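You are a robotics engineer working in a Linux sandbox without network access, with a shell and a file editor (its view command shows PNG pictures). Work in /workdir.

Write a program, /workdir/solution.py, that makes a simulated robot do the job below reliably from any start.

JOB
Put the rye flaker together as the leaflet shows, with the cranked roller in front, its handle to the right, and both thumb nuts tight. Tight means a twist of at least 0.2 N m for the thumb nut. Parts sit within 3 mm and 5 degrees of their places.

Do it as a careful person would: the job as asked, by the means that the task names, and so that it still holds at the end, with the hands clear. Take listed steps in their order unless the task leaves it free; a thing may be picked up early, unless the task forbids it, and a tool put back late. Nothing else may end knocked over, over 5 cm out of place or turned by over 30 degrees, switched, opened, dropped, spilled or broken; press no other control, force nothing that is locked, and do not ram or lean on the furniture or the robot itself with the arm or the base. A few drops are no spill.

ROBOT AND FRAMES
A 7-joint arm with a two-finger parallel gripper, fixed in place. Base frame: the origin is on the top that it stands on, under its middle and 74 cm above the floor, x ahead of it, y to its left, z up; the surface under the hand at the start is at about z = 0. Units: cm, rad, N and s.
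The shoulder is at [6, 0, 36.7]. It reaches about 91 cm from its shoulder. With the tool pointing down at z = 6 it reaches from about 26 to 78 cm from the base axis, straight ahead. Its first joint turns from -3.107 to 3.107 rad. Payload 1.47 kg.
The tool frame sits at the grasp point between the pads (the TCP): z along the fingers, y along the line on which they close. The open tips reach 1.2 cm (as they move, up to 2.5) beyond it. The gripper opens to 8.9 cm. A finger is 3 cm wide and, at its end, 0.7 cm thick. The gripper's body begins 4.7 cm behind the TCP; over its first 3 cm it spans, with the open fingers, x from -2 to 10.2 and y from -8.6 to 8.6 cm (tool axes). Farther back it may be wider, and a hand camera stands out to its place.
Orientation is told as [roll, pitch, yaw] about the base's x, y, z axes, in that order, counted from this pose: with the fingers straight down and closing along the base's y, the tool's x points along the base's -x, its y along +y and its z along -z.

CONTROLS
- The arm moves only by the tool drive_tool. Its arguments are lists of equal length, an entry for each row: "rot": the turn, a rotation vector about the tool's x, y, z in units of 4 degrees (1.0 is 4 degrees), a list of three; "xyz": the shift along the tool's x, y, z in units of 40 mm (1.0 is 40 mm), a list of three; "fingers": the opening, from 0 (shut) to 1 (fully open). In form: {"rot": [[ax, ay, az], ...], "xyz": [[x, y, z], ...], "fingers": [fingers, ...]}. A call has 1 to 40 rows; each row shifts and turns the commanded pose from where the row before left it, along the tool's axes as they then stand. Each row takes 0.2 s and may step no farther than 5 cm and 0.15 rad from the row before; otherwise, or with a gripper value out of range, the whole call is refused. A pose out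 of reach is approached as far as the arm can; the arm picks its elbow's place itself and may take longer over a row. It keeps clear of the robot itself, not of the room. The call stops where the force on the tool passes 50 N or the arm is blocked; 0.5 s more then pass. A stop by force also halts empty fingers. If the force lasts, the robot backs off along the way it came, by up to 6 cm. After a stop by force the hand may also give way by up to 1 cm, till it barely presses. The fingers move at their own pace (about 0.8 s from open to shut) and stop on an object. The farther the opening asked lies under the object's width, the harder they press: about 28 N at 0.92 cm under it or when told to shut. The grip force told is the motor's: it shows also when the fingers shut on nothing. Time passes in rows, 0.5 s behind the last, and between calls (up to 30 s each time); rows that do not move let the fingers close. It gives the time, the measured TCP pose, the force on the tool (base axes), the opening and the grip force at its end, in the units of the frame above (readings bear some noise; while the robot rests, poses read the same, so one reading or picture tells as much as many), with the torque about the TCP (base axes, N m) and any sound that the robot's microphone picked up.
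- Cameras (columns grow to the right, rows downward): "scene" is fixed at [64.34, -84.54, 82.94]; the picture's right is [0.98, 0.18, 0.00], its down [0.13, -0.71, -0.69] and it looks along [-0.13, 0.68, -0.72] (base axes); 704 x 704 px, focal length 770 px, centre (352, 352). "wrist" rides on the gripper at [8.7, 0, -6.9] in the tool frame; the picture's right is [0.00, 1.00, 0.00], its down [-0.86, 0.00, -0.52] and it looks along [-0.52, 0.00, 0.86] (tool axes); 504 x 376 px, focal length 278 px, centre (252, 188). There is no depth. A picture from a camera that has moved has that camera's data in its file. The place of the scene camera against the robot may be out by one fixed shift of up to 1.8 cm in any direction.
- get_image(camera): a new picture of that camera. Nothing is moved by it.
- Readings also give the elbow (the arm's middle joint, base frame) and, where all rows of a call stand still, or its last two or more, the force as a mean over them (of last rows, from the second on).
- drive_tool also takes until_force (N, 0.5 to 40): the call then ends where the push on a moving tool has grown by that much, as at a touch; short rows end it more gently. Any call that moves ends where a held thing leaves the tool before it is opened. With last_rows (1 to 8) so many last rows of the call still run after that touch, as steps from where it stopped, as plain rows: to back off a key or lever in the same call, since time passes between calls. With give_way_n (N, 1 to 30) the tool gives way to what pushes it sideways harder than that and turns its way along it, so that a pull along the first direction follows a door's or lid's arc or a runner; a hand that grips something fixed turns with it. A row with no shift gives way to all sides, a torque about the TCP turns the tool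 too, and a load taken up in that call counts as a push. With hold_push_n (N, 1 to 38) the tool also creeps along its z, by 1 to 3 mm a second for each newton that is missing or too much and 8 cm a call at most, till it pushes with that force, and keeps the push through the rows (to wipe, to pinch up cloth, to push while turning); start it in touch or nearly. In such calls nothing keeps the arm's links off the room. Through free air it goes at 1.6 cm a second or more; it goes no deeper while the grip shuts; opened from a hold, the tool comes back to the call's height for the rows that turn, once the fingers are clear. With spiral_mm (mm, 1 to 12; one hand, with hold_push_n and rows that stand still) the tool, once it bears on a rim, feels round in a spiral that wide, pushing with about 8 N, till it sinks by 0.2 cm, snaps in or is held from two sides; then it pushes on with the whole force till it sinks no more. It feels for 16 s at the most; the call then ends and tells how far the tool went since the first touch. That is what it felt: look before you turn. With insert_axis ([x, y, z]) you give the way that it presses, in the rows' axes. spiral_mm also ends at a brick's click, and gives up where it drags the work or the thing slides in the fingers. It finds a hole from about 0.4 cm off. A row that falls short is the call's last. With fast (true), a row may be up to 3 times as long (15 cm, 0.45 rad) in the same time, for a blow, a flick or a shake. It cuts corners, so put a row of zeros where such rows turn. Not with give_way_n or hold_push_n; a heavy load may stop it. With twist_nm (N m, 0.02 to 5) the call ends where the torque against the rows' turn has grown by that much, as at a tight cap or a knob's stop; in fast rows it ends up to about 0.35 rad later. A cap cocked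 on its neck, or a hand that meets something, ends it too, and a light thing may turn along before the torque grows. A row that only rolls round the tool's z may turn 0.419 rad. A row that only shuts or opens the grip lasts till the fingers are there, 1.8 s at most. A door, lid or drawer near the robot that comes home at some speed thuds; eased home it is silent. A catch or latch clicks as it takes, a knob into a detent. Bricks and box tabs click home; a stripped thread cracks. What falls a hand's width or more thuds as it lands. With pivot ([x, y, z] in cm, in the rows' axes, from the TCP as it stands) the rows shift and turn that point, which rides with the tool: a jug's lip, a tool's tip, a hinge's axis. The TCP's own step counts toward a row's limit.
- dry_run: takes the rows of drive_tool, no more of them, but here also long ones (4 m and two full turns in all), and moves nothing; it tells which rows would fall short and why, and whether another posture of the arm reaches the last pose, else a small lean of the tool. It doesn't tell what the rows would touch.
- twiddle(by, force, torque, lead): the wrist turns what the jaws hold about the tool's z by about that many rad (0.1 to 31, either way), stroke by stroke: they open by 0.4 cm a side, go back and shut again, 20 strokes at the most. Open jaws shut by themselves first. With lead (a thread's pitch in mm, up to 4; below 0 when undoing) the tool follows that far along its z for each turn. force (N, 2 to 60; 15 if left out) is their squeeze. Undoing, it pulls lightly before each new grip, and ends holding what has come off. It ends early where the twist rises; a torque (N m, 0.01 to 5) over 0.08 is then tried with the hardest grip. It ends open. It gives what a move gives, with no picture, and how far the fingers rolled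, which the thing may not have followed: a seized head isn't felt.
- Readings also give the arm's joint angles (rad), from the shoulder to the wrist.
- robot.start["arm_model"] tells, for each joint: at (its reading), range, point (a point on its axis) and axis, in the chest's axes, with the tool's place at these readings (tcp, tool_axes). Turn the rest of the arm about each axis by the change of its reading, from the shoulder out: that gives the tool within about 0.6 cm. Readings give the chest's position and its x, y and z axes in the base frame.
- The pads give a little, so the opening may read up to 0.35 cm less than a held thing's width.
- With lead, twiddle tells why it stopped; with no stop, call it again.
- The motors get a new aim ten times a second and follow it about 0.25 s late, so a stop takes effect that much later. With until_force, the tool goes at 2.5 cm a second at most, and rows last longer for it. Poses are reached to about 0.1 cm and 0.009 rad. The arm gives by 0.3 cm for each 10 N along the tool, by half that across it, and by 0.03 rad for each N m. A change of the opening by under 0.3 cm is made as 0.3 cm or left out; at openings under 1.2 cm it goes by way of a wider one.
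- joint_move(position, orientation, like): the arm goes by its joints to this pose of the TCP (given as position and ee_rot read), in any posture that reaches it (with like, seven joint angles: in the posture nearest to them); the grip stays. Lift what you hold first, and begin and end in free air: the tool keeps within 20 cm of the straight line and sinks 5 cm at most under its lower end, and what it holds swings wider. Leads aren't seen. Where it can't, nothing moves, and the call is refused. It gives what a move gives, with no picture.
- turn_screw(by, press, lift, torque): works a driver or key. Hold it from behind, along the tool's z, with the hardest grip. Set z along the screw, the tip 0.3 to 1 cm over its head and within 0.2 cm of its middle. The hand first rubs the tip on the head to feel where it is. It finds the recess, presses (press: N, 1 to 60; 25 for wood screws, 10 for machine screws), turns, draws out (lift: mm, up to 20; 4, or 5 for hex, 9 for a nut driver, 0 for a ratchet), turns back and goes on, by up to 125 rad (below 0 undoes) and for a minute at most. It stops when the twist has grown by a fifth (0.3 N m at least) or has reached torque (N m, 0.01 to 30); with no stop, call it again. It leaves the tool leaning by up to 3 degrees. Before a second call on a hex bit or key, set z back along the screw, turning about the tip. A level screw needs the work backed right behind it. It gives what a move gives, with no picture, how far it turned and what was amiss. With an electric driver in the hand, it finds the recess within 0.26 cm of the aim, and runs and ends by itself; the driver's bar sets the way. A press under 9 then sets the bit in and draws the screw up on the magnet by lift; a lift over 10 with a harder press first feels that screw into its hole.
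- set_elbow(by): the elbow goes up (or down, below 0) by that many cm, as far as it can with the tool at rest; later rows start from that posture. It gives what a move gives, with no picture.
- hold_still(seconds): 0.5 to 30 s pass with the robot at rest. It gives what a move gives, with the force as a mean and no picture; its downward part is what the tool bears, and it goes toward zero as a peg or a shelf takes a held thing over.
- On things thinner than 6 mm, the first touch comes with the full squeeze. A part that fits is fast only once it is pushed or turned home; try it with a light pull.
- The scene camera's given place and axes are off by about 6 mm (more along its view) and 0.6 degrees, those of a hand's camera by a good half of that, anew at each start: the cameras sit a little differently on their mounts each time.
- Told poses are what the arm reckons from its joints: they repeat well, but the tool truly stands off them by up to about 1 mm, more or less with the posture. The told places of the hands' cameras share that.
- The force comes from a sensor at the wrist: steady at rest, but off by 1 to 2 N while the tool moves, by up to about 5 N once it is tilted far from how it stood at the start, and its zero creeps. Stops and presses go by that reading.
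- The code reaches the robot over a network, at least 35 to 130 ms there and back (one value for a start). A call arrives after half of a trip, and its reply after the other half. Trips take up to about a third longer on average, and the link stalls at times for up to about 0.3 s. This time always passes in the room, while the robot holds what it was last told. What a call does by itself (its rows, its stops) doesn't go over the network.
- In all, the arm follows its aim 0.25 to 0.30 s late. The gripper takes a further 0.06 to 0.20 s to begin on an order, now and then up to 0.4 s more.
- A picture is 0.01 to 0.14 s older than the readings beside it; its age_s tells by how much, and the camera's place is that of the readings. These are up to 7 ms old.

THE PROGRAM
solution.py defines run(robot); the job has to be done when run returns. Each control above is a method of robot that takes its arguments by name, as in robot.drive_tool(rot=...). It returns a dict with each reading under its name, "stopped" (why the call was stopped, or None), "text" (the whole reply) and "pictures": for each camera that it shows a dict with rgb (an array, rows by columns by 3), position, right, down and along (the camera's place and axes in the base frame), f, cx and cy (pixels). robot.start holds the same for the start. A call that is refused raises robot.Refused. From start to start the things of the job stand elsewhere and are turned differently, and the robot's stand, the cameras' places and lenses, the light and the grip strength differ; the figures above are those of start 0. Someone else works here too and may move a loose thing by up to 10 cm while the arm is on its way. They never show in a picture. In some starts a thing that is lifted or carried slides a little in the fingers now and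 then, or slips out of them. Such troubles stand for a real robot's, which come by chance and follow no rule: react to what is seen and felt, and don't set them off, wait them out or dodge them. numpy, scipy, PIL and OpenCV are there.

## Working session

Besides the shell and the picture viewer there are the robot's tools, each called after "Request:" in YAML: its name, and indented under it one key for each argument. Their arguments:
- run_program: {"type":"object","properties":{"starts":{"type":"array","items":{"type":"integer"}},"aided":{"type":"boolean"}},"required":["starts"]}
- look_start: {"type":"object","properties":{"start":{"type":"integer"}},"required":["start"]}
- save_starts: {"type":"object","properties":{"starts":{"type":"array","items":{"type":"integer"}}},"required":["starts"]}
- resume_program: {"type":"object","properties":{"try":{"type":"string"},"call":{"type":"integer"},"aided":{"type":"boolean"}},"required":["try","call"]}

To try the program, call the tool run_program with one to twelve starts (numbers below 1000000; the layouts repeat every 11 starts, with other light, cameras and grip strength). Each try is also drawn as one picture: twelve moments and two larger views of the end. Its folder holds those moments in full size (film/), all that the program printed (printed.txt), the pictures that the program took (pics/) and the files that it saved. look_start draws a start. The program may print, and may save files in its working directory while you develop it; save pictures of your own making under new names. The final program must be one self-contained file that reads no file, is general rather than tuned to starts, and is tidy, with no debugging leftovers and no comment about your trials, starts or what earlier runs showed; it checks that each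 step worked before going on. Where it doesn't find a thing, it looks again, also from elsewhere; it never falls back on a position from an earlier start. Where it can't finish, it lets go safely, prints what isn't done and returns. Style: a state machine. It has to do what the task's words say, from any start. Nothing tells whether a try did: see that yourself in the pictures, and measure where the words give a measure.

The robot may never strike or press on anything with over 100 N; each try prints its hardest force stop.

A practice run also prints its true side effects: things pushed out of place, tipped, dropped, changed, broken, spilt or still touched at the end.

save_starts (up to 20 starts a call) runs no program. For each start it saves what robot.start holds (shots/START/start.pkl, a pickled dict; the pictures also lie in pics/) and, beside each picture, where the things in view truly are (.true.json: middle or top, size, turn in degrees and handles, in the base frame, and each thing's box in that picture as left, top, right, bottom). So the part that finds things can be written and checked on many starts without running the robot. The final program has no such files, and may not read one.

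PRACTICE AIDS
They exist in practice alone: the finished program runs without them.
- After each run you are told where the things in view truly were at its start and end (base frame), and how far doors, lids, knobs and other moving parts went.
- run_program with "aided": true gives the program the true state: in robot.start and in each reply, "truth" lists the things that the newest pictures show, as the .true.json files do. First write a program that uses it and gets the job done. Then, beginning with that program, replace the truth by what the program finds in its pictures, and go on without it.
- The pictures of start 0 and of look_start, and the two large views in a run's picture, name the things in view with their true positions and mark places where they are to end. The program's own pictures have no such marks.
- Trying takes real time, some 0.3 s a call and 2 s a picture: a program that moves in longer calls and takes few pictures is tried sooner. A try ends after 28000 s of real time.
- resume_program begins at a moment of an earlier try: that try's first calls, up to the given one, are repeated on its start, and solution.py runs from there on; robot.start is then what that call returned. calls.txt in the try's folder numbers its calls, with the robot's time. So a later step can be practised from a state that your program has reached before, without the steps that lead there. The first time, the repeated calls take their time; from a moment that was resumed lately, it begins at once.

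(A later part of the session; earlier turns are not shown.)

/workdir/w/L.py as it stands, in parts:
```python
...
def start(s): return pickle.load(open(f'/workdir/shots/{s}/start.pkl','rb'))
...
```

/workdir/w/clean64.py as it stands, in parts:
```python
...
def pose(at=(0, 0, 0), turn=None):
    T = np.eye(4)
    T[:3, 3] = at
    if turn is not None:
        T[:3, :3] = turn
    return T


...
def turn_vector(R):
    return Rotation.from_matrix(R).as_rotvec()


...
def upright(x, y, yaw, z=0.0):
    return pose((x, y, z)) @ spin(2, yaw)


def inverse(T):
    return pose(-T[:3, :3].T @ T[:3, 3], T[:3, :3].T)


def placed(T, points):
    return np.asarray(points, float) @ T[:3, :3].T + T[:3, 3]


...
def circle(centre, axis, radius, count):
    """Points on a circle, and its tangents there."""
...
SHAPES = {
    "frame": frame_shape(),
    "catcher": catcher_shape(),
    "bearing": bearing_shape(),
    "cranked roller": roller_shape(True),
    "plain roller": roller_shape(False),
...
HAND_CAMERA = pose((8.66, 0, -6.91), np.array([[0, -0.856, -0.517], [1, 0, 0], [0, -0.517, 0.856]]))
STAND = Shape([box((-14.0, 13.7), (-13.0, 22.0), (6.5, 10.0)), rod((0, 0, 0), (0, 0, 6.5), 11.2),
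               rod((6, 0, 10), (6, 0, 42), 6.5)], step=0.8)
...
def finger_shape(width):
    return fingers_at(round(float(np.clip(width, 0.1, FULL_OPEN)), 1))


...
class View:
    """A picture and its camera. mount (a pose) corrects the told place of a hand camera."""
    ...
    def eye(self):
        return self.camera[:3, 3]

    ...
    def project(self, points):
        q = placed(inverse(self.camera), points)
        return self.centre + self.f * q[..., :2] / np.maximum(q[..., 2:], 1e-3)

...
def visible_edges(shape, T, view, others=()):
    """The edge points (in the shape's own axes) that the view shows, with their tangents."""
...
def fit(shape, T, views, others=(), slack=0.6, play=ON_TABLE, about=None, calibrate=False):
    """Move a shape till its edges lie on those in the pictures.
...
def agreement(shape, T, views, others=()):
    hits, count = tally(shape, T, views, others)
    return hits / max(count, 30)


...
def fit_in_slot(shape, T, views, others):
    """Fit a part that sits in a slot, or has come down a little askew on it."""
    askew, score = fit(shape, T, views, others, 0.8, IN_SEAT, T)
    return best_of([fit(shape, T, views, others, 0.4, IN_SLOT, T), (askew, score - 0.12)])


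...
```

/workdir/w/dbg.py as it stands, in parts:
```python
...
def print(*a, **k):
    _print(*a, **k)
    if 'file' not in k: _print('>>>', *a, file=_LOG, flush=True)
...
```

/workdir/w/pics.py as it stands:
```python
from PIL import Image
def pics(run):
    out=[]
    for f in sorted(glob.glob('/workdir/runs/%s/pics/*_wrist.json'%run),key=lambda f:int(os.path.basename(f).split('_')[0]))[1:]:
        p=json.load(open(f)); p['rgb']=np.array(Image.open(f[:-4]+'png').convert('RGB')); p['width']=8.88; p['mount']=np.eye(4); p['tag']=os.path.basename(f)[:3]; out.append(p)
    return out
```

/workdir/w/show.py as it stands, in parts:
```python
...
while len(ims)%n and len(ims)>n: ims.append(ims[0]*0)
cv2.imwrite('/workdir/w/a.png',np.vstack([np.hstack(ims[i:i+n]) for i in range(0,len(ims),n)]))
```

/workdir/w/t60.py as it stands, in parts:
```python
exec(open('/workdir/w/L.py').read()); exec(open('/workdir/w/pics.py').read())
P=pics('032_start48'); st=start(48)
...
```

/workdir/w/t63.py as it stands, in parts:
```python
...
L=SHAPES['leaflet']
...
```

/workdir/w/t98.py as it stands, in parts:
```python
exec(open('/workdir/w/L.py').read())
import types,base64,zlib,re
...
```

```bash
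cd /workdir && cp -r src w/src_before65 && cat > solution.py <<'E'
def run(robot):
    print(robot.start["text"][:900])
    r = robot.get_image(camera="wrist")
    for t in r["truth"]:
        if "panel" in t["name"] or "frame" in t["name"]:
            print(t)
E
cat > w/t110.py <<'E'
exec(open('/workdir/w/L.py').read()); exec(open('/workdir/w/pics.py').read())
P={p['tag']:p for p in pics('064_start146')[:140]}
ims=[]
for tag in ('346','352','359','361','422','485','542','575','581'):
    p=P[tag]; im=cv2.resize(p['rgb'][90:376,232:272,::-1],None,fx=4,fy=4,interpolation=cv2.INTER_CUBIC); im=np.uint8(255*(im/255.)**.6)
    cv2.putText(im,tag,(5,20),0,.6,(0,255,255),2); ims.append(im)
cv2.imwrite('/workdir/w/a.png',np.hstack(ims))
E
python3 w/t110.py; sed -n 95,196p src/b_geom.py
```

```text
def rod(start, end, radius):
    start, end = np.array(start, float), np.array(end, float)
    axis = (end - start) / np.linalg.norm(end - start)
    corners = np.vstack([circle(c, axis, radius, 12)[0] for c in (start, end)])
    return Solid(corners, rings=[(c, axis, radius) for c in (start, end)], tube=(start, end, radius))


def walls(outer, inner, zs):
    """Four walls round an oblong hole; outer and inner are half sizes."""
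    return ([box((s * inner[0], s * outer[0]), outer[1], zs) for s in (-1, 1)]
            + [box(inner[0], (s * inner[1], s * outer[1]), zs) for s in (-1, 1)])


class Shape:
    """A union of convex solids, with points along the edges that can be seen on it."""

    def __init__(self, solids, rings=(), step=0.25):
        self.solids = solids
        self.planes = np.vstack([s.planes for s in solids])
        self.first_plane = np.cumsum([0] + [len(s.planes) for s in solids[:-1]])
        self.corners = np.vstack([s.corners for s in solids])
        self.low, self.high = self.corners.min(0), self.corners.max(0)
        self.middle = (self.low + self.high) / 2
        self.radius = np.linalg.norm(self.corners - self.middle, axis=1).max()
        self.step = step
        points, tangents = [], []
        for a, b in (line for s in solids for line in s.lines):
            length = np.linalg.norm(b - a)
            count = max(1, int(length / step))
            points.append(a + (b - a) * (np.arange(count)[:, None] + 0.5) / count)
            tangents.append(np.tile((b - a) / length, (count, 1)))
        self.points, self.tangents = np.zeros((0, 3)), np.zeros((0, 3))
        if points:
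            points, tangents = np.vstack(points), np.vstack(tangents)
            keep = self.is_edge(points, tangents)
            self.points, self.tangents = points[keep], tangents[keep]
        for centre, axis, radius in list(rings) + [r for s in solids for r in s.rings]:
            points, tangents = circle(np.array(centre), np.array(axis), radius, max(16, int(2 * PI * radius / step)))
            self.points, self.tangents = np.vstack([self.points, points]), np.vstack([self.tangents, tangents])
        tubes = [np.linspace(s.corners[:12], s.corners[12:], 6).reshape(-1, 3) for s in solids if s.tube]
        self.probes = np.vstack([self.corners, self.points] + tubes)

    def filling(self):
        """Points all through its body."""
        points = np.random.default_rng(0).uniform(self.low, self.high, (3000, 3))
        return points[self.distance(points) < 0][:80]

    def distance(self, points):
        """Roughly how far points lie outside (below 0: inside)."""
        heights = points @ self.planes[:, :3].T + self.planes[:, 3]
        return np.maximum.reduceat(heights, self.first_plane, axis=1).min(1)

    def nearest(self, points, most):
        """The least distance of these points, if it is under `most`."""
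        points = points[np.all((points > self.low - most) & (points < self.high + most), axis=1)]
        return min(most, self.distance(points).min()) if len(points) else most

    def is_edge(self, points, tangents):
        """False where solids meet flush, or inside."""
        u = np.cross(tangents, np.eye(3)[np.argmin(np.abs(tangents), axis=1)])
        u /= np.linalg.norm(u, axis=1, keepdims=True)
        v = np.cross(tangents, u)
        angles = (np.arange(16) + 0.5) * PI / 8
        inside = sum(self.distance(points + 0.02 * (np.cos(a) * u + np.sin(a) * v)) < 1e-4 for a in angles)
        return (inside != 8) & (inside != 16)

    def edges(self, eye):
        """Edge points and tangents, with the outlines of the round solids as the eye has them."""
        points, tangents = [self.points], [self.tangents]
        for start, end, radius in (s.tube for s in self.solids if s.tube):
            length = np.linalg.norm(end - start)
            axis = (end - start) / length
            out = eye - start - axis * ((eye - start) @ axis)
            far = np.linalg.norm(out)
            if far > 1.2 * radius:
                count = max(2, int(length / self.step))
                along = start + (end - start) * (np.arange(count)[:, None] + 0.5) / count
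                aside = np.cross(axis, out / far) * np.sqrt(1 - (radius / far) ** 2)
                for s in (-1, 1):
                    points.append(along + radius * (s * aside + out * radius / far ** 2))
                    tangents.append(np.tile(axis, (count, 1)))
        return np.vstack(points), np.vstack(tangents)

    def crossing(self, eye, points, grown=0.0):
        """Where the rays from the eye (0) through the points (1) first enter the shape; inf if never."""
        rate = (points - eye) @ self.planes[:, :3].T
        height = self.planes[:, :3] @ eye + self.planes[:, 3] - grown
        t = -height / np.where(np.abs(rate) < 1e-9, 1e-9, rate)
        enter = np.maximum.reduceat(np.where(rate <= -1e-9, t, 0.0), self.first_plane, axis=1)
        leave = np.minimum.reduceat(np.where(rate <= -1e-9, np.inf, t), self.first_plane, axis=1)
        return np.where(enter < leave, enter, np.inf).min(1)


def apart(shape, T, other, U, most):
    """The room between two placed shapes, if it is under `most`."""
    if np.linalg.norm(placed(T, shape.middle) - placed(U, other.middle)) > shape.radius + other.radius + most:
        return most
    into = inverse(U) @ T
    return shape.nearest(placed(inverse(into), other.probes), other.nearest(placed(into, shape.probes), most))
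```

View /workdir/w/a.png

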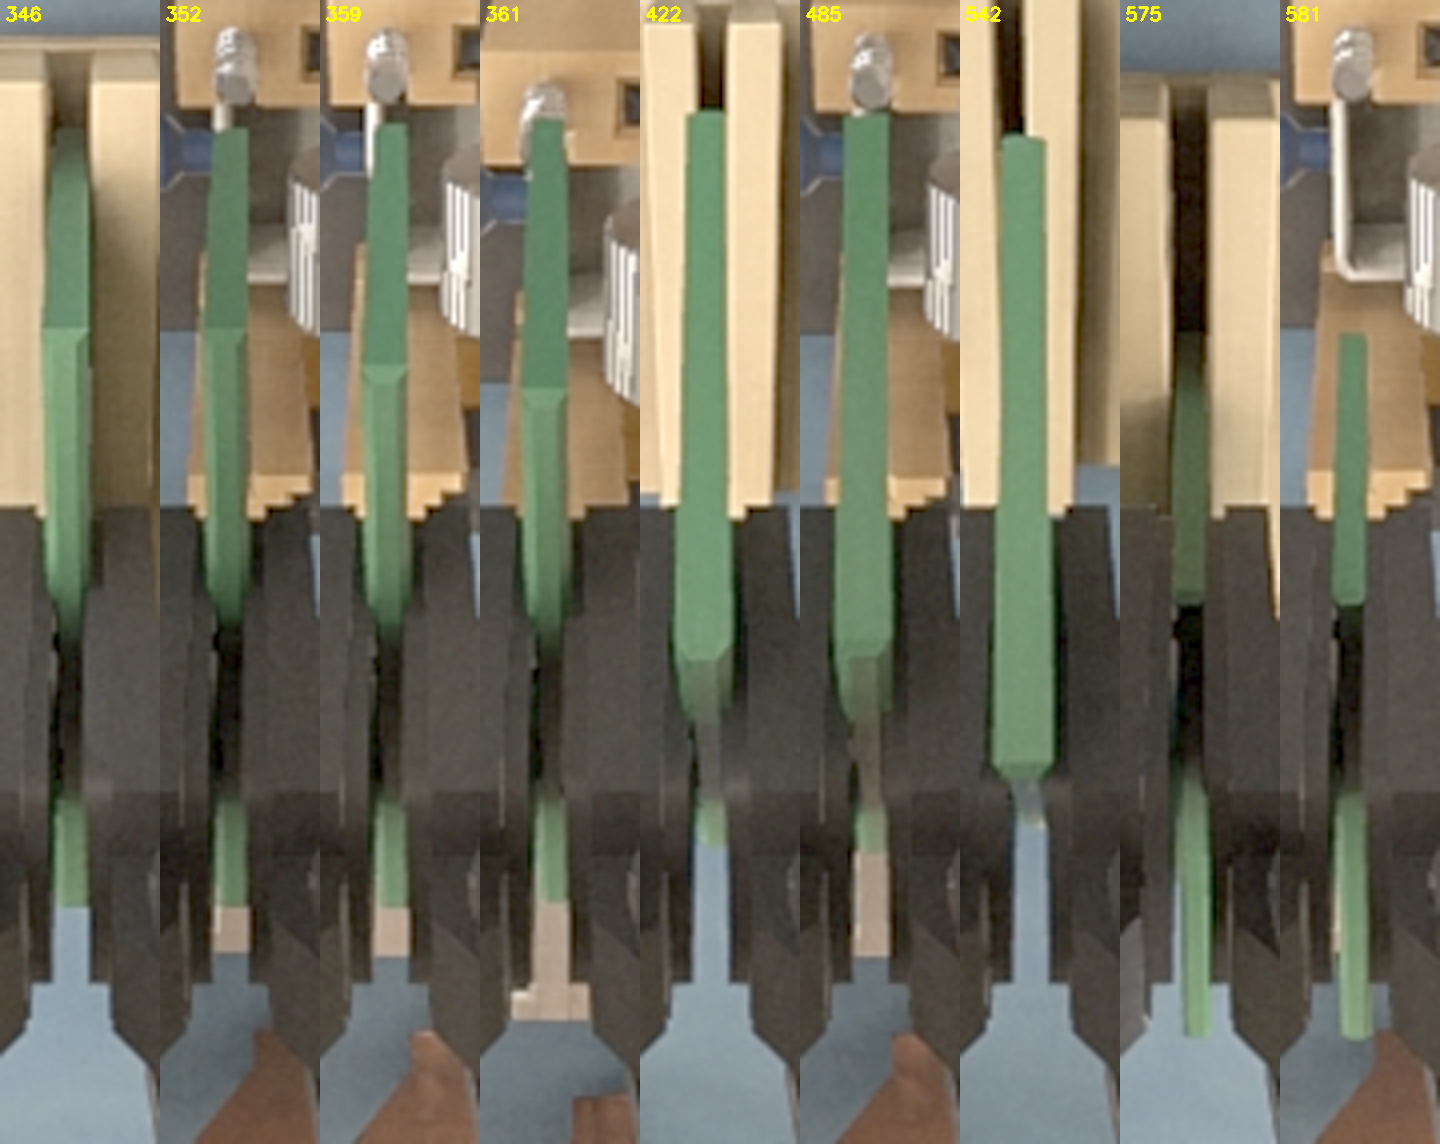

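Request:
resume_program:
  try: "064_start146"
  call: 316
  aided: true

```text
start 146: the program ran to its end; ended at 493 s after 1 calls; force stops 0; side effects: gk flaker panel0 is still touched; picture: runs/065_start146/film.png
truly, at the start (base frame, cm): flaker frame middle [37.1, 32.2, 6.9], turned -106.0 degrees; enamel catcher middle [47.4, 64.5, 1.7], turned -14.0 degrees; bronze bearing middle [43.2, 17.4, 1.5], turned 72.0 degrees; black keeper middle [37.5, 71.9, 1.3], turned -21.0 degrees; green panel middle [24.4, 47.8, 3.3], turned -95.0 degrees; bronze bearing middle [18.6, 34.4, 1.5], turned 12.0 degrees; black keeper middle [18.8, 63.3, 1.3], turned 142.0 degrees; green panel middle [29.9, 47.2, 3.3], turned -95.0 degrees; cranked roller middle [37.9, 1.9, 5.4], turned -96.0 degrees; plain roller middle [45.8, 4.0, 7.8], turned -96.0 degrees; top plate middle [23.5, 4.8, 1.1], turned -16.0 degrees; copper hopper middle [25.0, -10.9, 3.6], turned -97.0 degrees; thumb nut middle [9.3, 31.0, 0.8], turned 142.0 degrees; thumb nut middle [28.2, 19.5, 0.8], turned 123.0 degrees; leaflet middle [60.9, 30.0, 13.3], turned -90.0 degrees; roller rest middle [42.0, 4.4, 4.0], turned -96.0 degrees
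truly, at the end (base frame, cm): flaker frame middle [37.1, 32.2, 6.9], turned -106.0 degrees; enamel catcher middle [38.3, 31.8, 3.1], turned -106.0 degrees; bronze bearing middle [40.5, 35.8, 7.5], turned -106.0 degrees; black keeper middle [38.1, 27.3, 10.3], turned 74.0 degrees; green panel middle [34.6, 33.1, 16.3], turned -106.0 degrees; bronze bearing middle [38.1, 27.3, 7.5], turned -106.0 degrees; black keeper middle [40.5, 35.8, 10.3], turned -106.0 degrees; green panel middle [29.9, 47.3, 3.3], turned -95.0 degrees; cranked roller middle [36.5, 29.2, 6.1], turned -106.0 degrees; plain roller middle [41.3, 31.0, 8.5], turned 74.0 degrees; top plate middle [23.5, 4.8, 1.1], turned -16.0 degrees; copper hopper middle [25.0, -10.9, 3.6], turned -97.0 degrees; thumb nut middle [9.3, 31.0, 0.8], turned 142.0 degrees; thumb nut middle [28.2, 19.5, 0.8], turned 123.0 degrees; panel holder middle [27.1, 47.5, 1.1], turned -95.0 degrees; leaflet middle [60.9, 30.0, 13.3], turned -90.0 degrees
time: 492.8
position: [34.53, 32.64, 19.78]
ee_rot: [-0.007, 0.005, -1.85]
ft_force: [-5.4, -12.0, 15.7]
mean force: [-5.36, -12.43, 16.55]
ft_torque: [-0.03, 0.17, 0.09]
width: 0.4
grasp_force: 20.6
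joint angles: [0.976, 0.082, -0.127, 2.356, 0.028, 0.703, -0.463]
elbow: [10.8, 5.9, 65.52]
joints allow a turn about the tool's z of: [3.491, -2.618]
chest position: [0.01, -0.02, 36.71]
chest axes: [[1.0, 0.0, 0.0002], [0.0, 1.0, 0.0002], [-0.0002, -0.0002, 1.0]]
{'name': 'flaker frame', 'centre': [37.1, 32.2, 6.9], 'size': [12.0, 18.5, 13.8], 'yaw': -106.0, 'tilt': 0, 'foot_top_z': [0.0, 13.8]}
{'name': 'green panel', 'centre': [34.6, 33.1, 16.3], 'size': [7.9, 0.4, 5.6], 'yaw': -106.0, 'tilt': 4, 'foot_top_z': [13.2, 19.3]}
{'name': 'green panel', 'centre': [29.9, 47.3, 3.3], 'size': [7.9, 0.4, 5.6], 'yaw': -95.0, 'tilt': 0, 'foot_top_z': [0.5, 6.1]}
{'name': 'panel holder', 'centre': [27.1, 47.5, 1.1], 'size': [10.0, 9.0, 2.1], 'yaw': -95.0, 'tilt': 0, 'foot_top_z': [0.0, 2.1]}
```

```bash
cd /workdir && cp w/clean64.py solution.py && cat > w/t111.py <<'E'
exec(open('/workdir/w/L.py').read()); exec(open('/workdir/w/pics.py').read())
ALL=pics('064_start146')
calls=[l.split() for l in open('/workdir/runs/064_start146/calls.txt')]
times=[(int(c[0]),float(c[1])) for c in calls if c[3]=='get_image']
for p,(n,t) in zip(ALL,times): p['n']=n
P={p['n']:p for p in ALL}
mount=np.eye(4)
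def V(n,w=8.88):
    v=View(P[n],mount); v.tool=v.told@inverse(HAND_CAMERA); v.blockers=[(finger_shape(w),v.tool),(STAND,np.eye(4))]; return v
F=upright(37.1,32.2,np.radians(-106))@pose((0,2.25,0))
views=[V(n) for n in (39,42,45,48,51,54,57,60)]
for v in views: print(v.eye, agreement(SHAPES['frame'],F,[v]))
if __name__=='__main__':
  for vs in (views[:4],views[4:]):
    mount[:]=np.eye(4); T=F
    for slack in (2.0,1.5,1.0,.6,.3): T,s=fit(SHAPES['frame'],T,vs,slack=slack,calibrate=True)
    print(s,T[:3,3],F[:3,3],mount[:3,3],np.degrees(turn_vector(mount[:3,:3])))
E
python3 w/t111.py
```

```text
[38.78 21.98 26.95] 0.5760153015495203
[48.95 31.05 26.96] 0.5529009175286769
[39.64 40.95 26.93] 0.5269003521143575
[30.   31.42 26.95] 0.5339010133753339
[37.13 49.91 29.41] 0.49347452221501936
[22.57 56.46 29.42] 0.40152443709478347
[45.69 64.5  31.88] 0.6174601375872623
[47.91 63.01 31.8 ] 0.012698257954543447
0.8546836269324901 [39.24 31.58 -0.  ] [39.26 31.58  0.  ] [ 0.1   0.18 -0.48] [ 0.16 -0.09 -0.12]
0.8023849065841285 [39.27 31.54 -0.01] [39.26 31.58  0.  ] [ 0.2   0.14 -0.52] [ 0.12 -0.43  0.41]
```

```bash
cd /workdir && cat > w/t112.py <<'E'
__name__='x'
exec(open('/workdir/w/t111.py').read())
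T=F
for slack in (2.0,1.5,1.0,.6,.3): T,s=fit(SHAPES['frame'],T,views[:4],slack=slack,calibrate=True)
F=T
H=upright(27.1,47.5,np.radians(-95))
ims=[]
for n,w in ((302,3.0),(305,3.0),(309,0.4)):
    v=V(n,w); U,s=fit(SHAPES['holder'],H,[v],[(SHAPES['panel'],H@pose((0,k*2.75,.5))) for k in (-1,1)],0.5); print(n,'holder',U[:3,3],s)
    for x in (-.6,-.4,-.2,0,.2,.4,.6):
        W,s=fit_in_slot(SHAPES['panel'],U@pose((x,-2.75,.5)),[v],[(SHAPES['holder'],U)]); print('   ',x,W[:3,3],round(s,2))
    k=3; im=cv2.resize(np.ascontiguousarray(v.rgb[:,:,::-1]),None,fx=k,fy=k,interpolation=cv2.INTER_CUBIC)
    for shape,T in ((SHAPES['panel'],U@pose((0,-2.75,.5))),):
        Q,_=visible_edges(shape,T,v,[(SHAPES['holder'],U)])
        for a in (v.project(placed(T,Q))+.5)*k-.5: cv2.circle(im,(int(a[0]*8),int(a[1]*8)),8,(255,0,255),-1,cv2.LINE_AA,3)
    ims.append(im[150:1050,600:950])
cv2.imwrite('/workdir/w/a.png',np.hstack(ims))
E
python3 w/t112.py
```

```text
[38.78 21.98 26.95] 0.5760153015495203
[48.95 31.05 26.96] 0.5529009175286769
[39.64 40.95 26.93] 0.5269003521143575
[30.   31.42 26.95] 0.5339010133753339
[37.13 49.91 29.41] 0.49347452221501936
[22.57 56.46 29.42] 0.40152443709478347
[45.69 64.5  31.88] 0.6174601375872623
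[47.91 63.01 31.8 ] 0.012698257954543447
302 holder [27.12 47.57 -0.  ] 0.8921952087123232
    -0.6 [24.42 48.4   0.5 ] 0.93
    -0.4 [24.38 47.92  0.5 ] 0.94
    -0.2 [24.38 47.87  0.5 ] 0.95
    0 [24.38 47.85  0.5 ] 0.94
    0.2 [24.38 47.83  0.5 ] 0.94
    0.4 [24.34 47.4   0.5 ] 0.83
    0.6 [24.33 47.2   0.5 ] 0.8
305 holder [27.09 47.55 -0.  ] 0.90807365553001
    -0.6 [24.4  48.32  0.5 ] 0.91
    -0.4 [24.37 47.88  0.5 ] 0.93
    -0.2 [24.36 47.86  0.5 ] 0.93
    0 [24.36 47.85  0.5 ] 0.94
    0.2 [24.36 47.83  0.5 ] 0.94
    0.4 [24.36 47.8   0.5 ] 0.92
    0.6 [24.31 47.25  0.5 ] 0.81
309 holder [27.09 47.56 -0.  ] 0.8777644975071057
    -0.6 [24.4  48.38  0.5 ] 0.96
    -0.4 [24.36 47.89  0.5 ] 0.95
    -0.2 [24.36 47.87  0.5 ] 0.95
    0 [24.36 47.87  0.5 ] 0.94
    0.2 [24.36 47.86  0.5 ] 0.94
    0.4 [24.36 47.85  0.5 ] 0.92
    0.6 [24.35 47.7   0.5 ] 0.91
```

View /workdir/w/a.png

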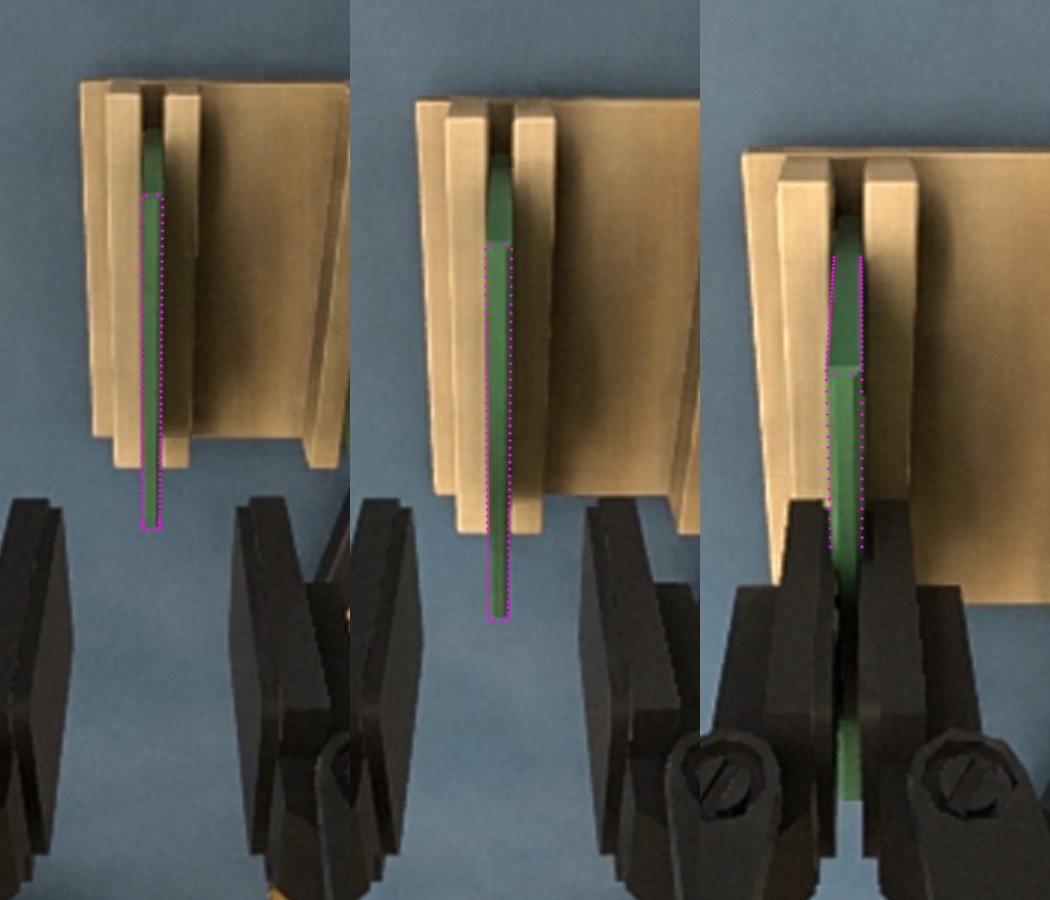

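```bash
cd /workdir && cat src/g_plan.py | sed -n 1,300p; cat w/ed.py; cat runs/064_start146/pics/346_wrist.json; ls runs
```

```text
# ---------------------------------------------------------------- planning grips and ways

APPROACH = 7.0  # the hand stops this far back from a grip to look
LIFT = 2.2  # a part is clear of its slot when lifted by this much
OVER_ALL = 31.0  # nothing on the table stands this high
OVERHANG = 7.0  # an unknown thing may reach this far past the patch of table that it hides
MODEL_ERROR = 0.6  # the arm's model may put the tool this far off its true place
SNUG = 0.12  # the least room that the fingers need
NARROW = 1.0  # in a tight spot they open by only this much more than a part's width
DEEP = 1.3  # and reach up to this far past the point that they pinch
STRADDLE = 2.8  # the opening that has the catcher's knob between the fingers
OVER_PUSH = 0.3  # the push on the catcher is aimed this far past its seat
TURNED_DROP = 0.6  # a part that was turned over may be let go this high over the table
PITCHES = np.radians([0, 10, -10, 20, -20, 30, -30, 38, -38, 45, -45, 52, 60])
MOVES = [move for move in itertools.product((0, -1, 1), (0, -1, 1), (1, 0)) if any(move)]


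class Grip:
    """A way to hold a thing: `hold` is the thing's pose in the tool's axes, `lie` how it is to be set down."""

    def __init__(self, hold, pinch, pitch, lie, turning):
        self.hold, self.width, self.lie = hold, pinch.width, lie
        self.drop = TURNED_DROP * turning
        self.cost = pinch.cost + 3.0 * abs(pitch)
        self.opening = min(self.width + 2.0, FULL_OPEN)
        self.loose = min(max(self.width + 0.9, 1.3), FULL_OPEN)
        self.place = None  # where it was planned to set the thing down
        self.topples = False  # the thing will not stay in that lie

    def tool(self, T):
        """The tool's pose when the thing has the pose T."""
        return T @ inverse(self.hold)


def grips(kind, T, lie, pitches=PITCHES, dearest=np.inf):
    """The ways to grip a thing at the pose T that is to be set down in this lie, the best liked first."""
    found, up = [], T[:3, :3] @ lie[2, :3]
    turning = up[2] < 0.85
    for pinch, side, pitch in itertools.product([p for p in PINCHES[kind] if p.cost < dearest], SIDES, pitches):
        closing = side * T[:3, :3] @ roll_of(kind, T)[:3, :3].T @ pinch.closing
        if abs(closing[2]) > 0.5 or abs(closing @ up) > 0.05:
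            continue
        tool = closing_along(closing, pitch)
        across, _, ahead = tool[:3, :3].T
        tip = placed(T, pinch.point) + pinch.past * ahead
        floor = (pinch.low + lie[2, 3] if lie[2, 2] > 0.9 else 0.15) - TURNED_DROP * turning
        tip += up * max(0, floor + 1.55 * abs(across @ up) - placed(lie @ inverse(T), tip)[2])
        tip[2] = max(tip[2], 0.15 + 1.55 * abs(across[2]) + (pinch.width / 2 + 1.8) * abs(closing[2]))
        if ahead @ up < -0.45:
            tool = shifted(tool, tip - tip_reach(pinch.width) * ahead)
            found.append(Grip(inverse(tool) @ T, pinch, np.arccos(min(-ahead[2], -ahead @ up, 1)), lie, turning))
    return sorted(found, key=lambda grip: grip.cost)


def closing_along(closing, pitch, at=(0, 0, 0)):
    """A tool pose with the fingers closing along this line."""
    return tool_pose(at, np.arctan2(-closing[0], closing[1]), pitch, np.arcsin(closing[2]))


def backed(T, by):
    """The tool drawn back along its fingers."""
    return T @ pose((0, 0, -by))


def dense(poses, step=1.5):
    """The poses and others between them."""
    found = [poses[0]]
    for A, B in zip(poses, poses[1:]):
        count = int(np.ceil(max(gap(A, B)[0] / step, 1e-3)))
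        found += [between(A, B, (k + 1) / count) for k in range(count)]
    return found


class Planner:
    def __init__(self, world):
        self.world, self.joints = world, world.joints
        self.barred = []  # tool poses that the robot would not go to
        self.snags = []  # tool poses at which something went wrong

    def posture(self, T, but=(), near=None):
        """Joint angles for a tool pose with the arm clear, or None."""
        if any(far < 2.0 and angle < 0.1 for far, angle in (gap(T, U) for U in self.barred)):
            return None
        q = self.joints.solve(T, near)
        return q if q is not None and self.world.arm_room(q, but) > 0.5 else None

    def followed(self, tools, but=()):
        """The arm's posture at the first of these tool poses, if it can go on through the rest."""
        first = q = self.posture(tools[0], but)
        for T in tools[1:]:
            q = None if q is None else self.posture(T, but, q)
        return None if q is None else first

    # ------------------------------------------------------------ taking and putting

    def pick_cost(self, thing, T, grip, but=()):
        """What it costs to take a thing from the pose T with this grip; inf if it can't be done."""
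        tool, skip = grip.tool(T), (thing, *but)
        tools = [backed(tool, APPROACH), tool, shifted(tool, LIFT * UP)]
        q = self.followed(tools, skip)
        if q is None or apart(finger_shape(grip.width + 0.6), tool, thing.shape, T, 1.0) < SNUG:
            return np.inf
        least = min(self.world.hand_room(U, grip.width, skip, 0.6) for U in tools[1:])
        for U in dense(tools[:2], 2.5):
            least = min(least, self.world.hand_room(U, grip.opening, skip, 0.6))
            if min(least, *(apart(s, U, thing.shape, T, 1.0) for s in (finger_shape(grip.opening), BODY))) < SNUG:
                return np.inf
        cramped = 1.5 * (0.6 - least) + 0.2 * (2.5 - self.world.room(BODY, tool, skip, 2.5))
        hidden = sum(self.world.hides(placed(U, HAND_CAMERA[:3, 3]), placed(T, thing.shape.middle), skip)
                     for U in tools[:2])
        failed = sum(far < APPROACH + 1 and angle < 0.25 for far, angle in (gap(tool, U) for U in self.snags))
        return cramped + 0.7 * hidden + failed + self.joints.strain(q)

    def put_cost(self, thing, path, grip, carrier=None, but=()):
        """What it costs to lead a held thing along the path and let it go; inf if it can't be done."""
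        world, skip, end = self.world, (thing, *but), grip.tool(path[-1])
        inside = (*skip, carrier, *world.riders(carrier)) if carrier else skip
        least = world.hand_room(end, grip.loose, skip, 0.5)
        for T in path[:0:-1] + dense(path, 2.5):
            least = min(least, world.hand_room(grip.tool(T), grip.width, skip, 0.5))
            if least < SNUG or world.room(thing.shape, T, inside, 0.5) < 0.4:
                return np.inf
        away = [end, shifted(end, APPROACH * UP)]
        q = self.followed([grip.tool(T) for T in path] + away[1:], skip)
        if q is None or min(world.hand_room(U, grip.loose, skip, 0.5) for U in dense(away, 2.5)) < SNUG:
            return np.inf
        return max(0.0, 0.5 - least) + max(0.0, abs(q[6]) - 2.5)

    def ways_in(self, thing, step, but=()):
        """The ways by which a part may go to its seat: a cost, and poses in the frame's axes."""
        seat, ways = pose(step.seat), []
        if step.kind == "catcher":
            stops = [stop for stop in (-5.0, -6.0, -7.7) if self.shove(stop, (thing, *but), 0.45)]
            for start, stop in itertools.product((-11.9, -9.5, -7.7, -6.0, -5.0), stops):
                moves = ((0, start, 13.5), (0, start, 0.1), (0, stop, 0.1))
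                if start <= stop:
                    ways.append((0.4 * (start + 11.9) - 0.3 * (stop + 5.0), [shifted(seat, by) for by in moves]))
        else:
            lift = STUD_TOP + 1.5 - step.seat[2] + (2.0 if "roller" in step.kind else 0.0)
            for k in range(TURNS[step.kind]):
                end = seat @ spin(2, 2 * PI * k / TURNS[step.kind]) @ roll_of(thing.kind, thing.T)
                ways.append((0.0, [shifted(end, lift * UP), end]))
        return sorted(ways, key=lambda way: way[0])

    def way_in(self, thing, ways, grip, but=()):
        """The cheapest of these ways with this grip: its cost and its poses."""
        frame, best = self.world.one("frame"), (np.inf, None)
        for extra, path in ways:
            if extra + 0.4 < best[0]:
                cost = extra + self.put_cost(thing, [frame.T @ T for T in path], grip, frame, but)
                best = min(best, (cost, path), key=lambda way: way[0])
        return best

    def seating(self, thing, step, but=()):
        """The best few grips with which the part can go into its seat, with their costs."""
        pitches = PITCHES[np.abs(PITCHES) < {"nut": 0.01, "catcher": 0.6}.get(step.kind, 0.4)]
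        lie = resting(thing.kind, roll_of(thing.kind, thing.T))
        ways, found = self.ways_in(thing, step, but), []
        for grip in grips(thing.kind, shifted(lie, 10 * UP), lie, pitches, dearest=1):
            if len(found) < 16:
                cost = grip.cost + self.way_in(thing, ways, grip, but)[0]
                found += [(cost, grip)] if np.isfinite(cost) else []
        return sorted(found, key=lambda choice: choice[0])

    def direct(self, thing, T, seating):
        """The best of the seating grips with which a thing can be taken from the pose T, or None."""
        best = (np.inf, None)
        for cost, grip in seating:
            if cost < best[0] and T[2, :3] @ grip.lie[2, :3] > 0.85:
                best = min(best, (cost + self.pick_cost(thing, T, grip), grip), key=lambda choice: choice[0])
        return best[1]

    def free_spots(self, thing):
        """Places in easy reach with room all round, the roomiest first."""
        world = self.world
        cells = world.cells(radius=60.0)[::7]
        cells = cells[np.linalg.norm(cells[:, :2] - self.joints.shoulder[:2], axis=1) > 34]
        ring = circle(np.zeros(3), UP, thing.shape.radius + 2, 12)[0]
        bare = (world.covered(cells[:, None] + ring).max(1) < 3) & (world.covered(cells) < 2)
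        room = np.minimum((world.inside_rim(cells) - 5) * bare, world.clearance(cells, [thing]))
        for at, radius in [(T[:3, 3], 0.0) for T in self.snags] + [(at, OVERHANG) for at in world.strange_places()]:
            room = np.minimum(room, np.linalg.norm((at - cells)[:, :2], axis=1) - radius)
        merit = np.minimum(room, thing.shape.radius + 7) - 0.03 * np.linalg.norm(cells - thing.at, axis=1)
        for _ in range(4):
            best = merit.argmax()
            yield cells[best]
            merit[np.linalg.norm(cells - cells[best], axis=1) < 8] = -np.inf

    def places(self, thing, T, grip):
        """Poses in which a thing taken from T might be set down, each with the rest or holder that would take it."""
        slotted = grip.lie[:3, :3] if CARRIER.get(thing.kind) == "rest" else np.eye(3)
        if thing.kind in CARRIER and slotted[2] @ grip.lie[2, :3] > 0.9 and not grip.topples:
            for carrier in self.world.all(CARRIER[thing.kind]):
                yield from ((slot @ pose(turn=slotted), carrier) for slot in self.world.free_slots(carrier))
            if all(lie[2, :3] @ grip.lie[2, :3] < 0.95 for lie in lies(thing.kind)):
                return
        heading = yaw_of(grip.tool(T)) - self.joints.bearing(T[:3, 3]) - yaw_of(grip.tool(grip.lie))
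        poses = [upright(spot[0], spot[1], self.joints.bearing(spot) + heading + turn) @ grip.lie
                 for spot in self.free_spots(thing) for turn in (0, 0.8, -0.8, 1.6, -1.6, 2.4, -2.4, PI)]
        poses.sort(key=lambda U: max(self.joints.strain(self.joints.solve(backed(grip.tool(U), APPROACH))), 0.2))
        yield from ((U, None) for U in poses)

    def parking(self, thing, T, grip, seating):
        """A place to which this grip can bring a thing from T, and from which it can go on to its seat; or None."""
        for place, carrier in self.places(thing, T, grip):
            path = [shifted(place, 5 * UP), shifted(place, grip.drop * UP * (carrier is None))]
            if np.isfinite(self.put_cost(thing, path, grip, carrier)):
                if not seating or grip.topples or self.direct(thing, place, seating[:6]):
                    return place, carrier
                if self.fetch(thing, place, seating, as_it_lies=False):
                    return place, carrier
        return None

    def fetch(self, thing, T, seating=(), as_it_lies=True):
        """The best grip that takes a thing from T to a better place, or turns it more upright; or None."""
        ways = better_lies(thing.kind, T)
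        for lie in ways if as_it_lies else ways[:-1]:
            choices = [(grip.cost + self.pick_cost(thing, T, grip), grip) for grip in grips(thing.kind, T, lie)]
            for cost, grip in sorted(choices, key=lambda choice: choice[0])[:8]:
                grip.place = np.isfinite(cost) and self.parking(thing, T, grip, seating)
                if grip.place:
                    return grip
        return None

    def deepest(self, thing, tool, width):
        """How far the tool must be drawn back till the fingers have room round a thing; inf if that is too far."""
        back = 0.0
        for _ in range(4):
            T = backed(tool, back)
            room = apart(finger_shape(width + 0.6), T, thing.shape, thing.T, 0.2)
            for opening in (width + NARROW, width):
                room = min(room, self.world.hand_room(T, opening, [thing], 0.2)) if room > back - DEEP else room
            if room >= SNUG:
                return back
            back += SNUG + 0.03 - room
            if back > DEEP:
                break
        return np.inf

    def odd_tools(self, thing):
        """Tool poses round a thing in random order, each with its pinch and how far it stands aside of that."""
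        pinches = [pinch for pinch in odd_pinches(thing.kind) if abs(thing.T[2, :3] @ pinch.closing) < 0.88]
        ways = list(itertools.product(pinches, SIDES, PITCHES, (-1.0, -0.5, 0.0, 0.0, 0.5, 1.0)))
        for k in np.random.default_rng(len(self.snags)).permutation(len(ways)):
            pinch, side, pitch, aside = ways[k]
            tool = closing_along(side * thing.T[:3, :3] @ pinch.closing, pitch, placed(thing.T, pinch.point))
            tool = tool @ pose((aside, 0, DEEP - tip_reach(pinch.width)))
            if tool[2, 2] < -0.45 and self.joints.may_reach(backed(tool, DEEP)):
                yield tool, pinch, abs(aside)

    def odd_grips(self, thing):
        """Tool poses and pinches of any sort that are in reach and have room round a thing; the best first."""
        found = []
        for tool, pinch, aside in itertools.islice(self.odd_tools(thing), 2500):
            back = self.deepest(thing, tool, pinch.width) if len(found) < 150 else np.inf
            if back < DEEP and self.posture(backed(tool, back), [thing]) is not None:
                lever = np.linalg.norm(pinch.point - thing.shape.filling.mean(0))
                cost = lever + 1.5 * back + aside + 3 * np.arccos(min(-tool[2, 2], 1))
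                found.append((backed(tool, back), pinch._replace(cost=cost)))
        return sorted(found, key=lambda way: way[1].cost)

    def salvage(self, thing):
        """A grip that gets a thing out of a tight spot, if only to let it topple on a free place; or None."""
        hanging = resting(thing.kind, pose(turn=thing.T[:3, :3]))
        for tool, pinch in self.odd_grips(thing):
            for lie in better_lies(thing.kind, thing.T) + [hanging]:
                grip = Grip(inverse(tool) @ thing.T, pinch, 0.0, lie, True)
                grip.opening, grip.topples = min(grip.width + NARROW, FULL_OPEN), lie is hanging
                if not np.isfinite(self.pick_cost(thing, thing.T, grip)):
                    break
                grip.place = grip.tool(lie)[2, 2] < -0.45 and self.parking(thing, thing.T, grip, ())
                if grip.place:
                    return grip
        return None

    def outlets(self, thing):
        """Straight shifts along the table that bring a thing nearer or more into the open, the best first."""
        def merit(by):
            T = shifted(thing.T, by)
            room = self.world.room(thing.shape, T, [thing, *self.world.riders(thing)], 6.0)
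            return room, room - 0.5 * max(abs(self.joints.radius(T[:3, 3]) - 48) - 18, 0) - 0.05 * np.linalg.norm(by)

        (first_room, first), found = merit(np.zeros(3)), []
        for way in circle(np.zeros(3), UP, 1.0, 60)[0]:
            for far in range(1, 13):
                room, gain = merit(far * way)
                if room < min(first_room, 0.0) - 0.4 or self.world.inside_rim(thing.middle + far * way) < 8:
                    break
                found += [(gain, far * way)] if far % 3 == 0 and gain > first + 0.3 else []
        return [by for _, by in sorted(found, key=lambda outlet: -outlet[0])]

    def dragging(self, thing):
        """A tool pose with the shut fingers on a thing, and a shift that draws it to a better place; or None."""
        def fits(tools):
            clear = all(self.world.hand_room(T, 0.0, [thing], 0.3) > SNUG for T in dense(tools))
            return clear and self.followed(tools, [thing]) is not None

        shape, starts = thing.shape, []
def sub(f,a,b):
    f='/workdir/src/'+f if '/' not in f else f
    s=open(f).read(); assert s.count(a)==1,(f,a,s.count(a)); open(f,'w').write(s.replace(a,b))
def cut(f,a,b,new):
    f='/workdir/src/'+f if '/' not in f else f
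    s=open(f).read(); i=s.index(a); j=s.index(b,i) if b else len(s); open(f,'w').write(s[:i]+new+s[j:])
{"position": [25.02, 56.03, 13.85], "right": [0.9968, -0.0794, 0.001], "down": [-0.0685, -0.8531, 0.5173], "along": [-0.0401, -0.5157, -0.8557], "f": 277.9, "cx": 252.0, "cy": 188.0, "age_s": 0.1}002_start3
003_start3
004_start9
005_start4
005_start7
006_start0
007_start0
007_start1
007_start10
007_start2
007_start3
007_start4
007_start5
007_start6
007_start7
007_start8
007_start9
008_start0
009_start0
010_start0
010_start3
011_start0
012_start0
013_start0
013_start3
014_start0
014_start1
014_start7
015_start0
015_start1
016_start10
016_start2
016_start3
016_start4
016_start5
016_start6
016_start7
016_start9
017_start10
017_start6
017_start8
018_start2
018_start3
018_start4
018_start9
019_start23
023_start1007
023_start1027
023_start13
023_start23
024_start30
024_start31
024_start32
024_start33
024_start34
024_start35
025_start30
026_start30
027_start36
027_start37
027_start38
027_start39
027_start40
027_start43
028_start39
029_start1
029_start2
029_start3
030_start41
030_start42
030_start44
030_start45
030_start46
030_start47
031_start0
031_start1
031_start10
031_start2
031_start3
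031_start4
031_start5
031_start6
031_start7
031_start8
031_start9
032_start48
034_start5
035_start5
036_start5
037_start49
037_start50
037_start51
037_start52
037_start53
037_start54
038_start55
038_start56
038_start57
038_start58
038_start59
038_start60
038_start61
038_start62
038_start63
038_start64
038_start65
039_start66
039_start67
039_start68
039_start69
039_start70
039_start71
039_start72
039_start73
039_start74
039_start75
039_start76
040_start74
041_start74
042_start74
043_start74
044_start72
044_start74
044_start77
044_start78
045_start74
046_start78
046_start79
046_start80
046_start81
046_start82
046_start83
046_start84
046_start85
046_start86
046_start87
046_start88
047_start81
047_start83
047_start89
047_start90
047_start91
047_start92
047_start93
047_start94
047_start95
047_start96
047_start97
047_start98
048_start100
048_start101
048_start102
048_start103
048_start104
048_start105
048_start106
048_start107
048_start81
048_start92
048_start93
048_start99
049_start108
049_start109
049_start110
049_start111
049_start112
049_start113
049_start114
049_start115
049_start116
049_start117
049_start118
050_start113
051_start113
051_start119
051_start120
051_start121
051_start122
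051_start123
051_start124
051_start125
051_start126
051_start127
051_start128
051_start129
052_start124
053_start124
054_start124
055_start124
056_start130
056_start131
056_start132
056_start133
056_start134
056_start135
056_start136
056_start137
056_start138
056_start139
056_start140
057_start138
058_start138
059_start138
060_start138
061_start138
062_start10
062_start3
062_start4
063_start138
064_start141
064_start142
064_start143
064_start144
064_start145
064_start146
064_start147
064_start148
064_start149
064_start150
064_start151
065_start146
```

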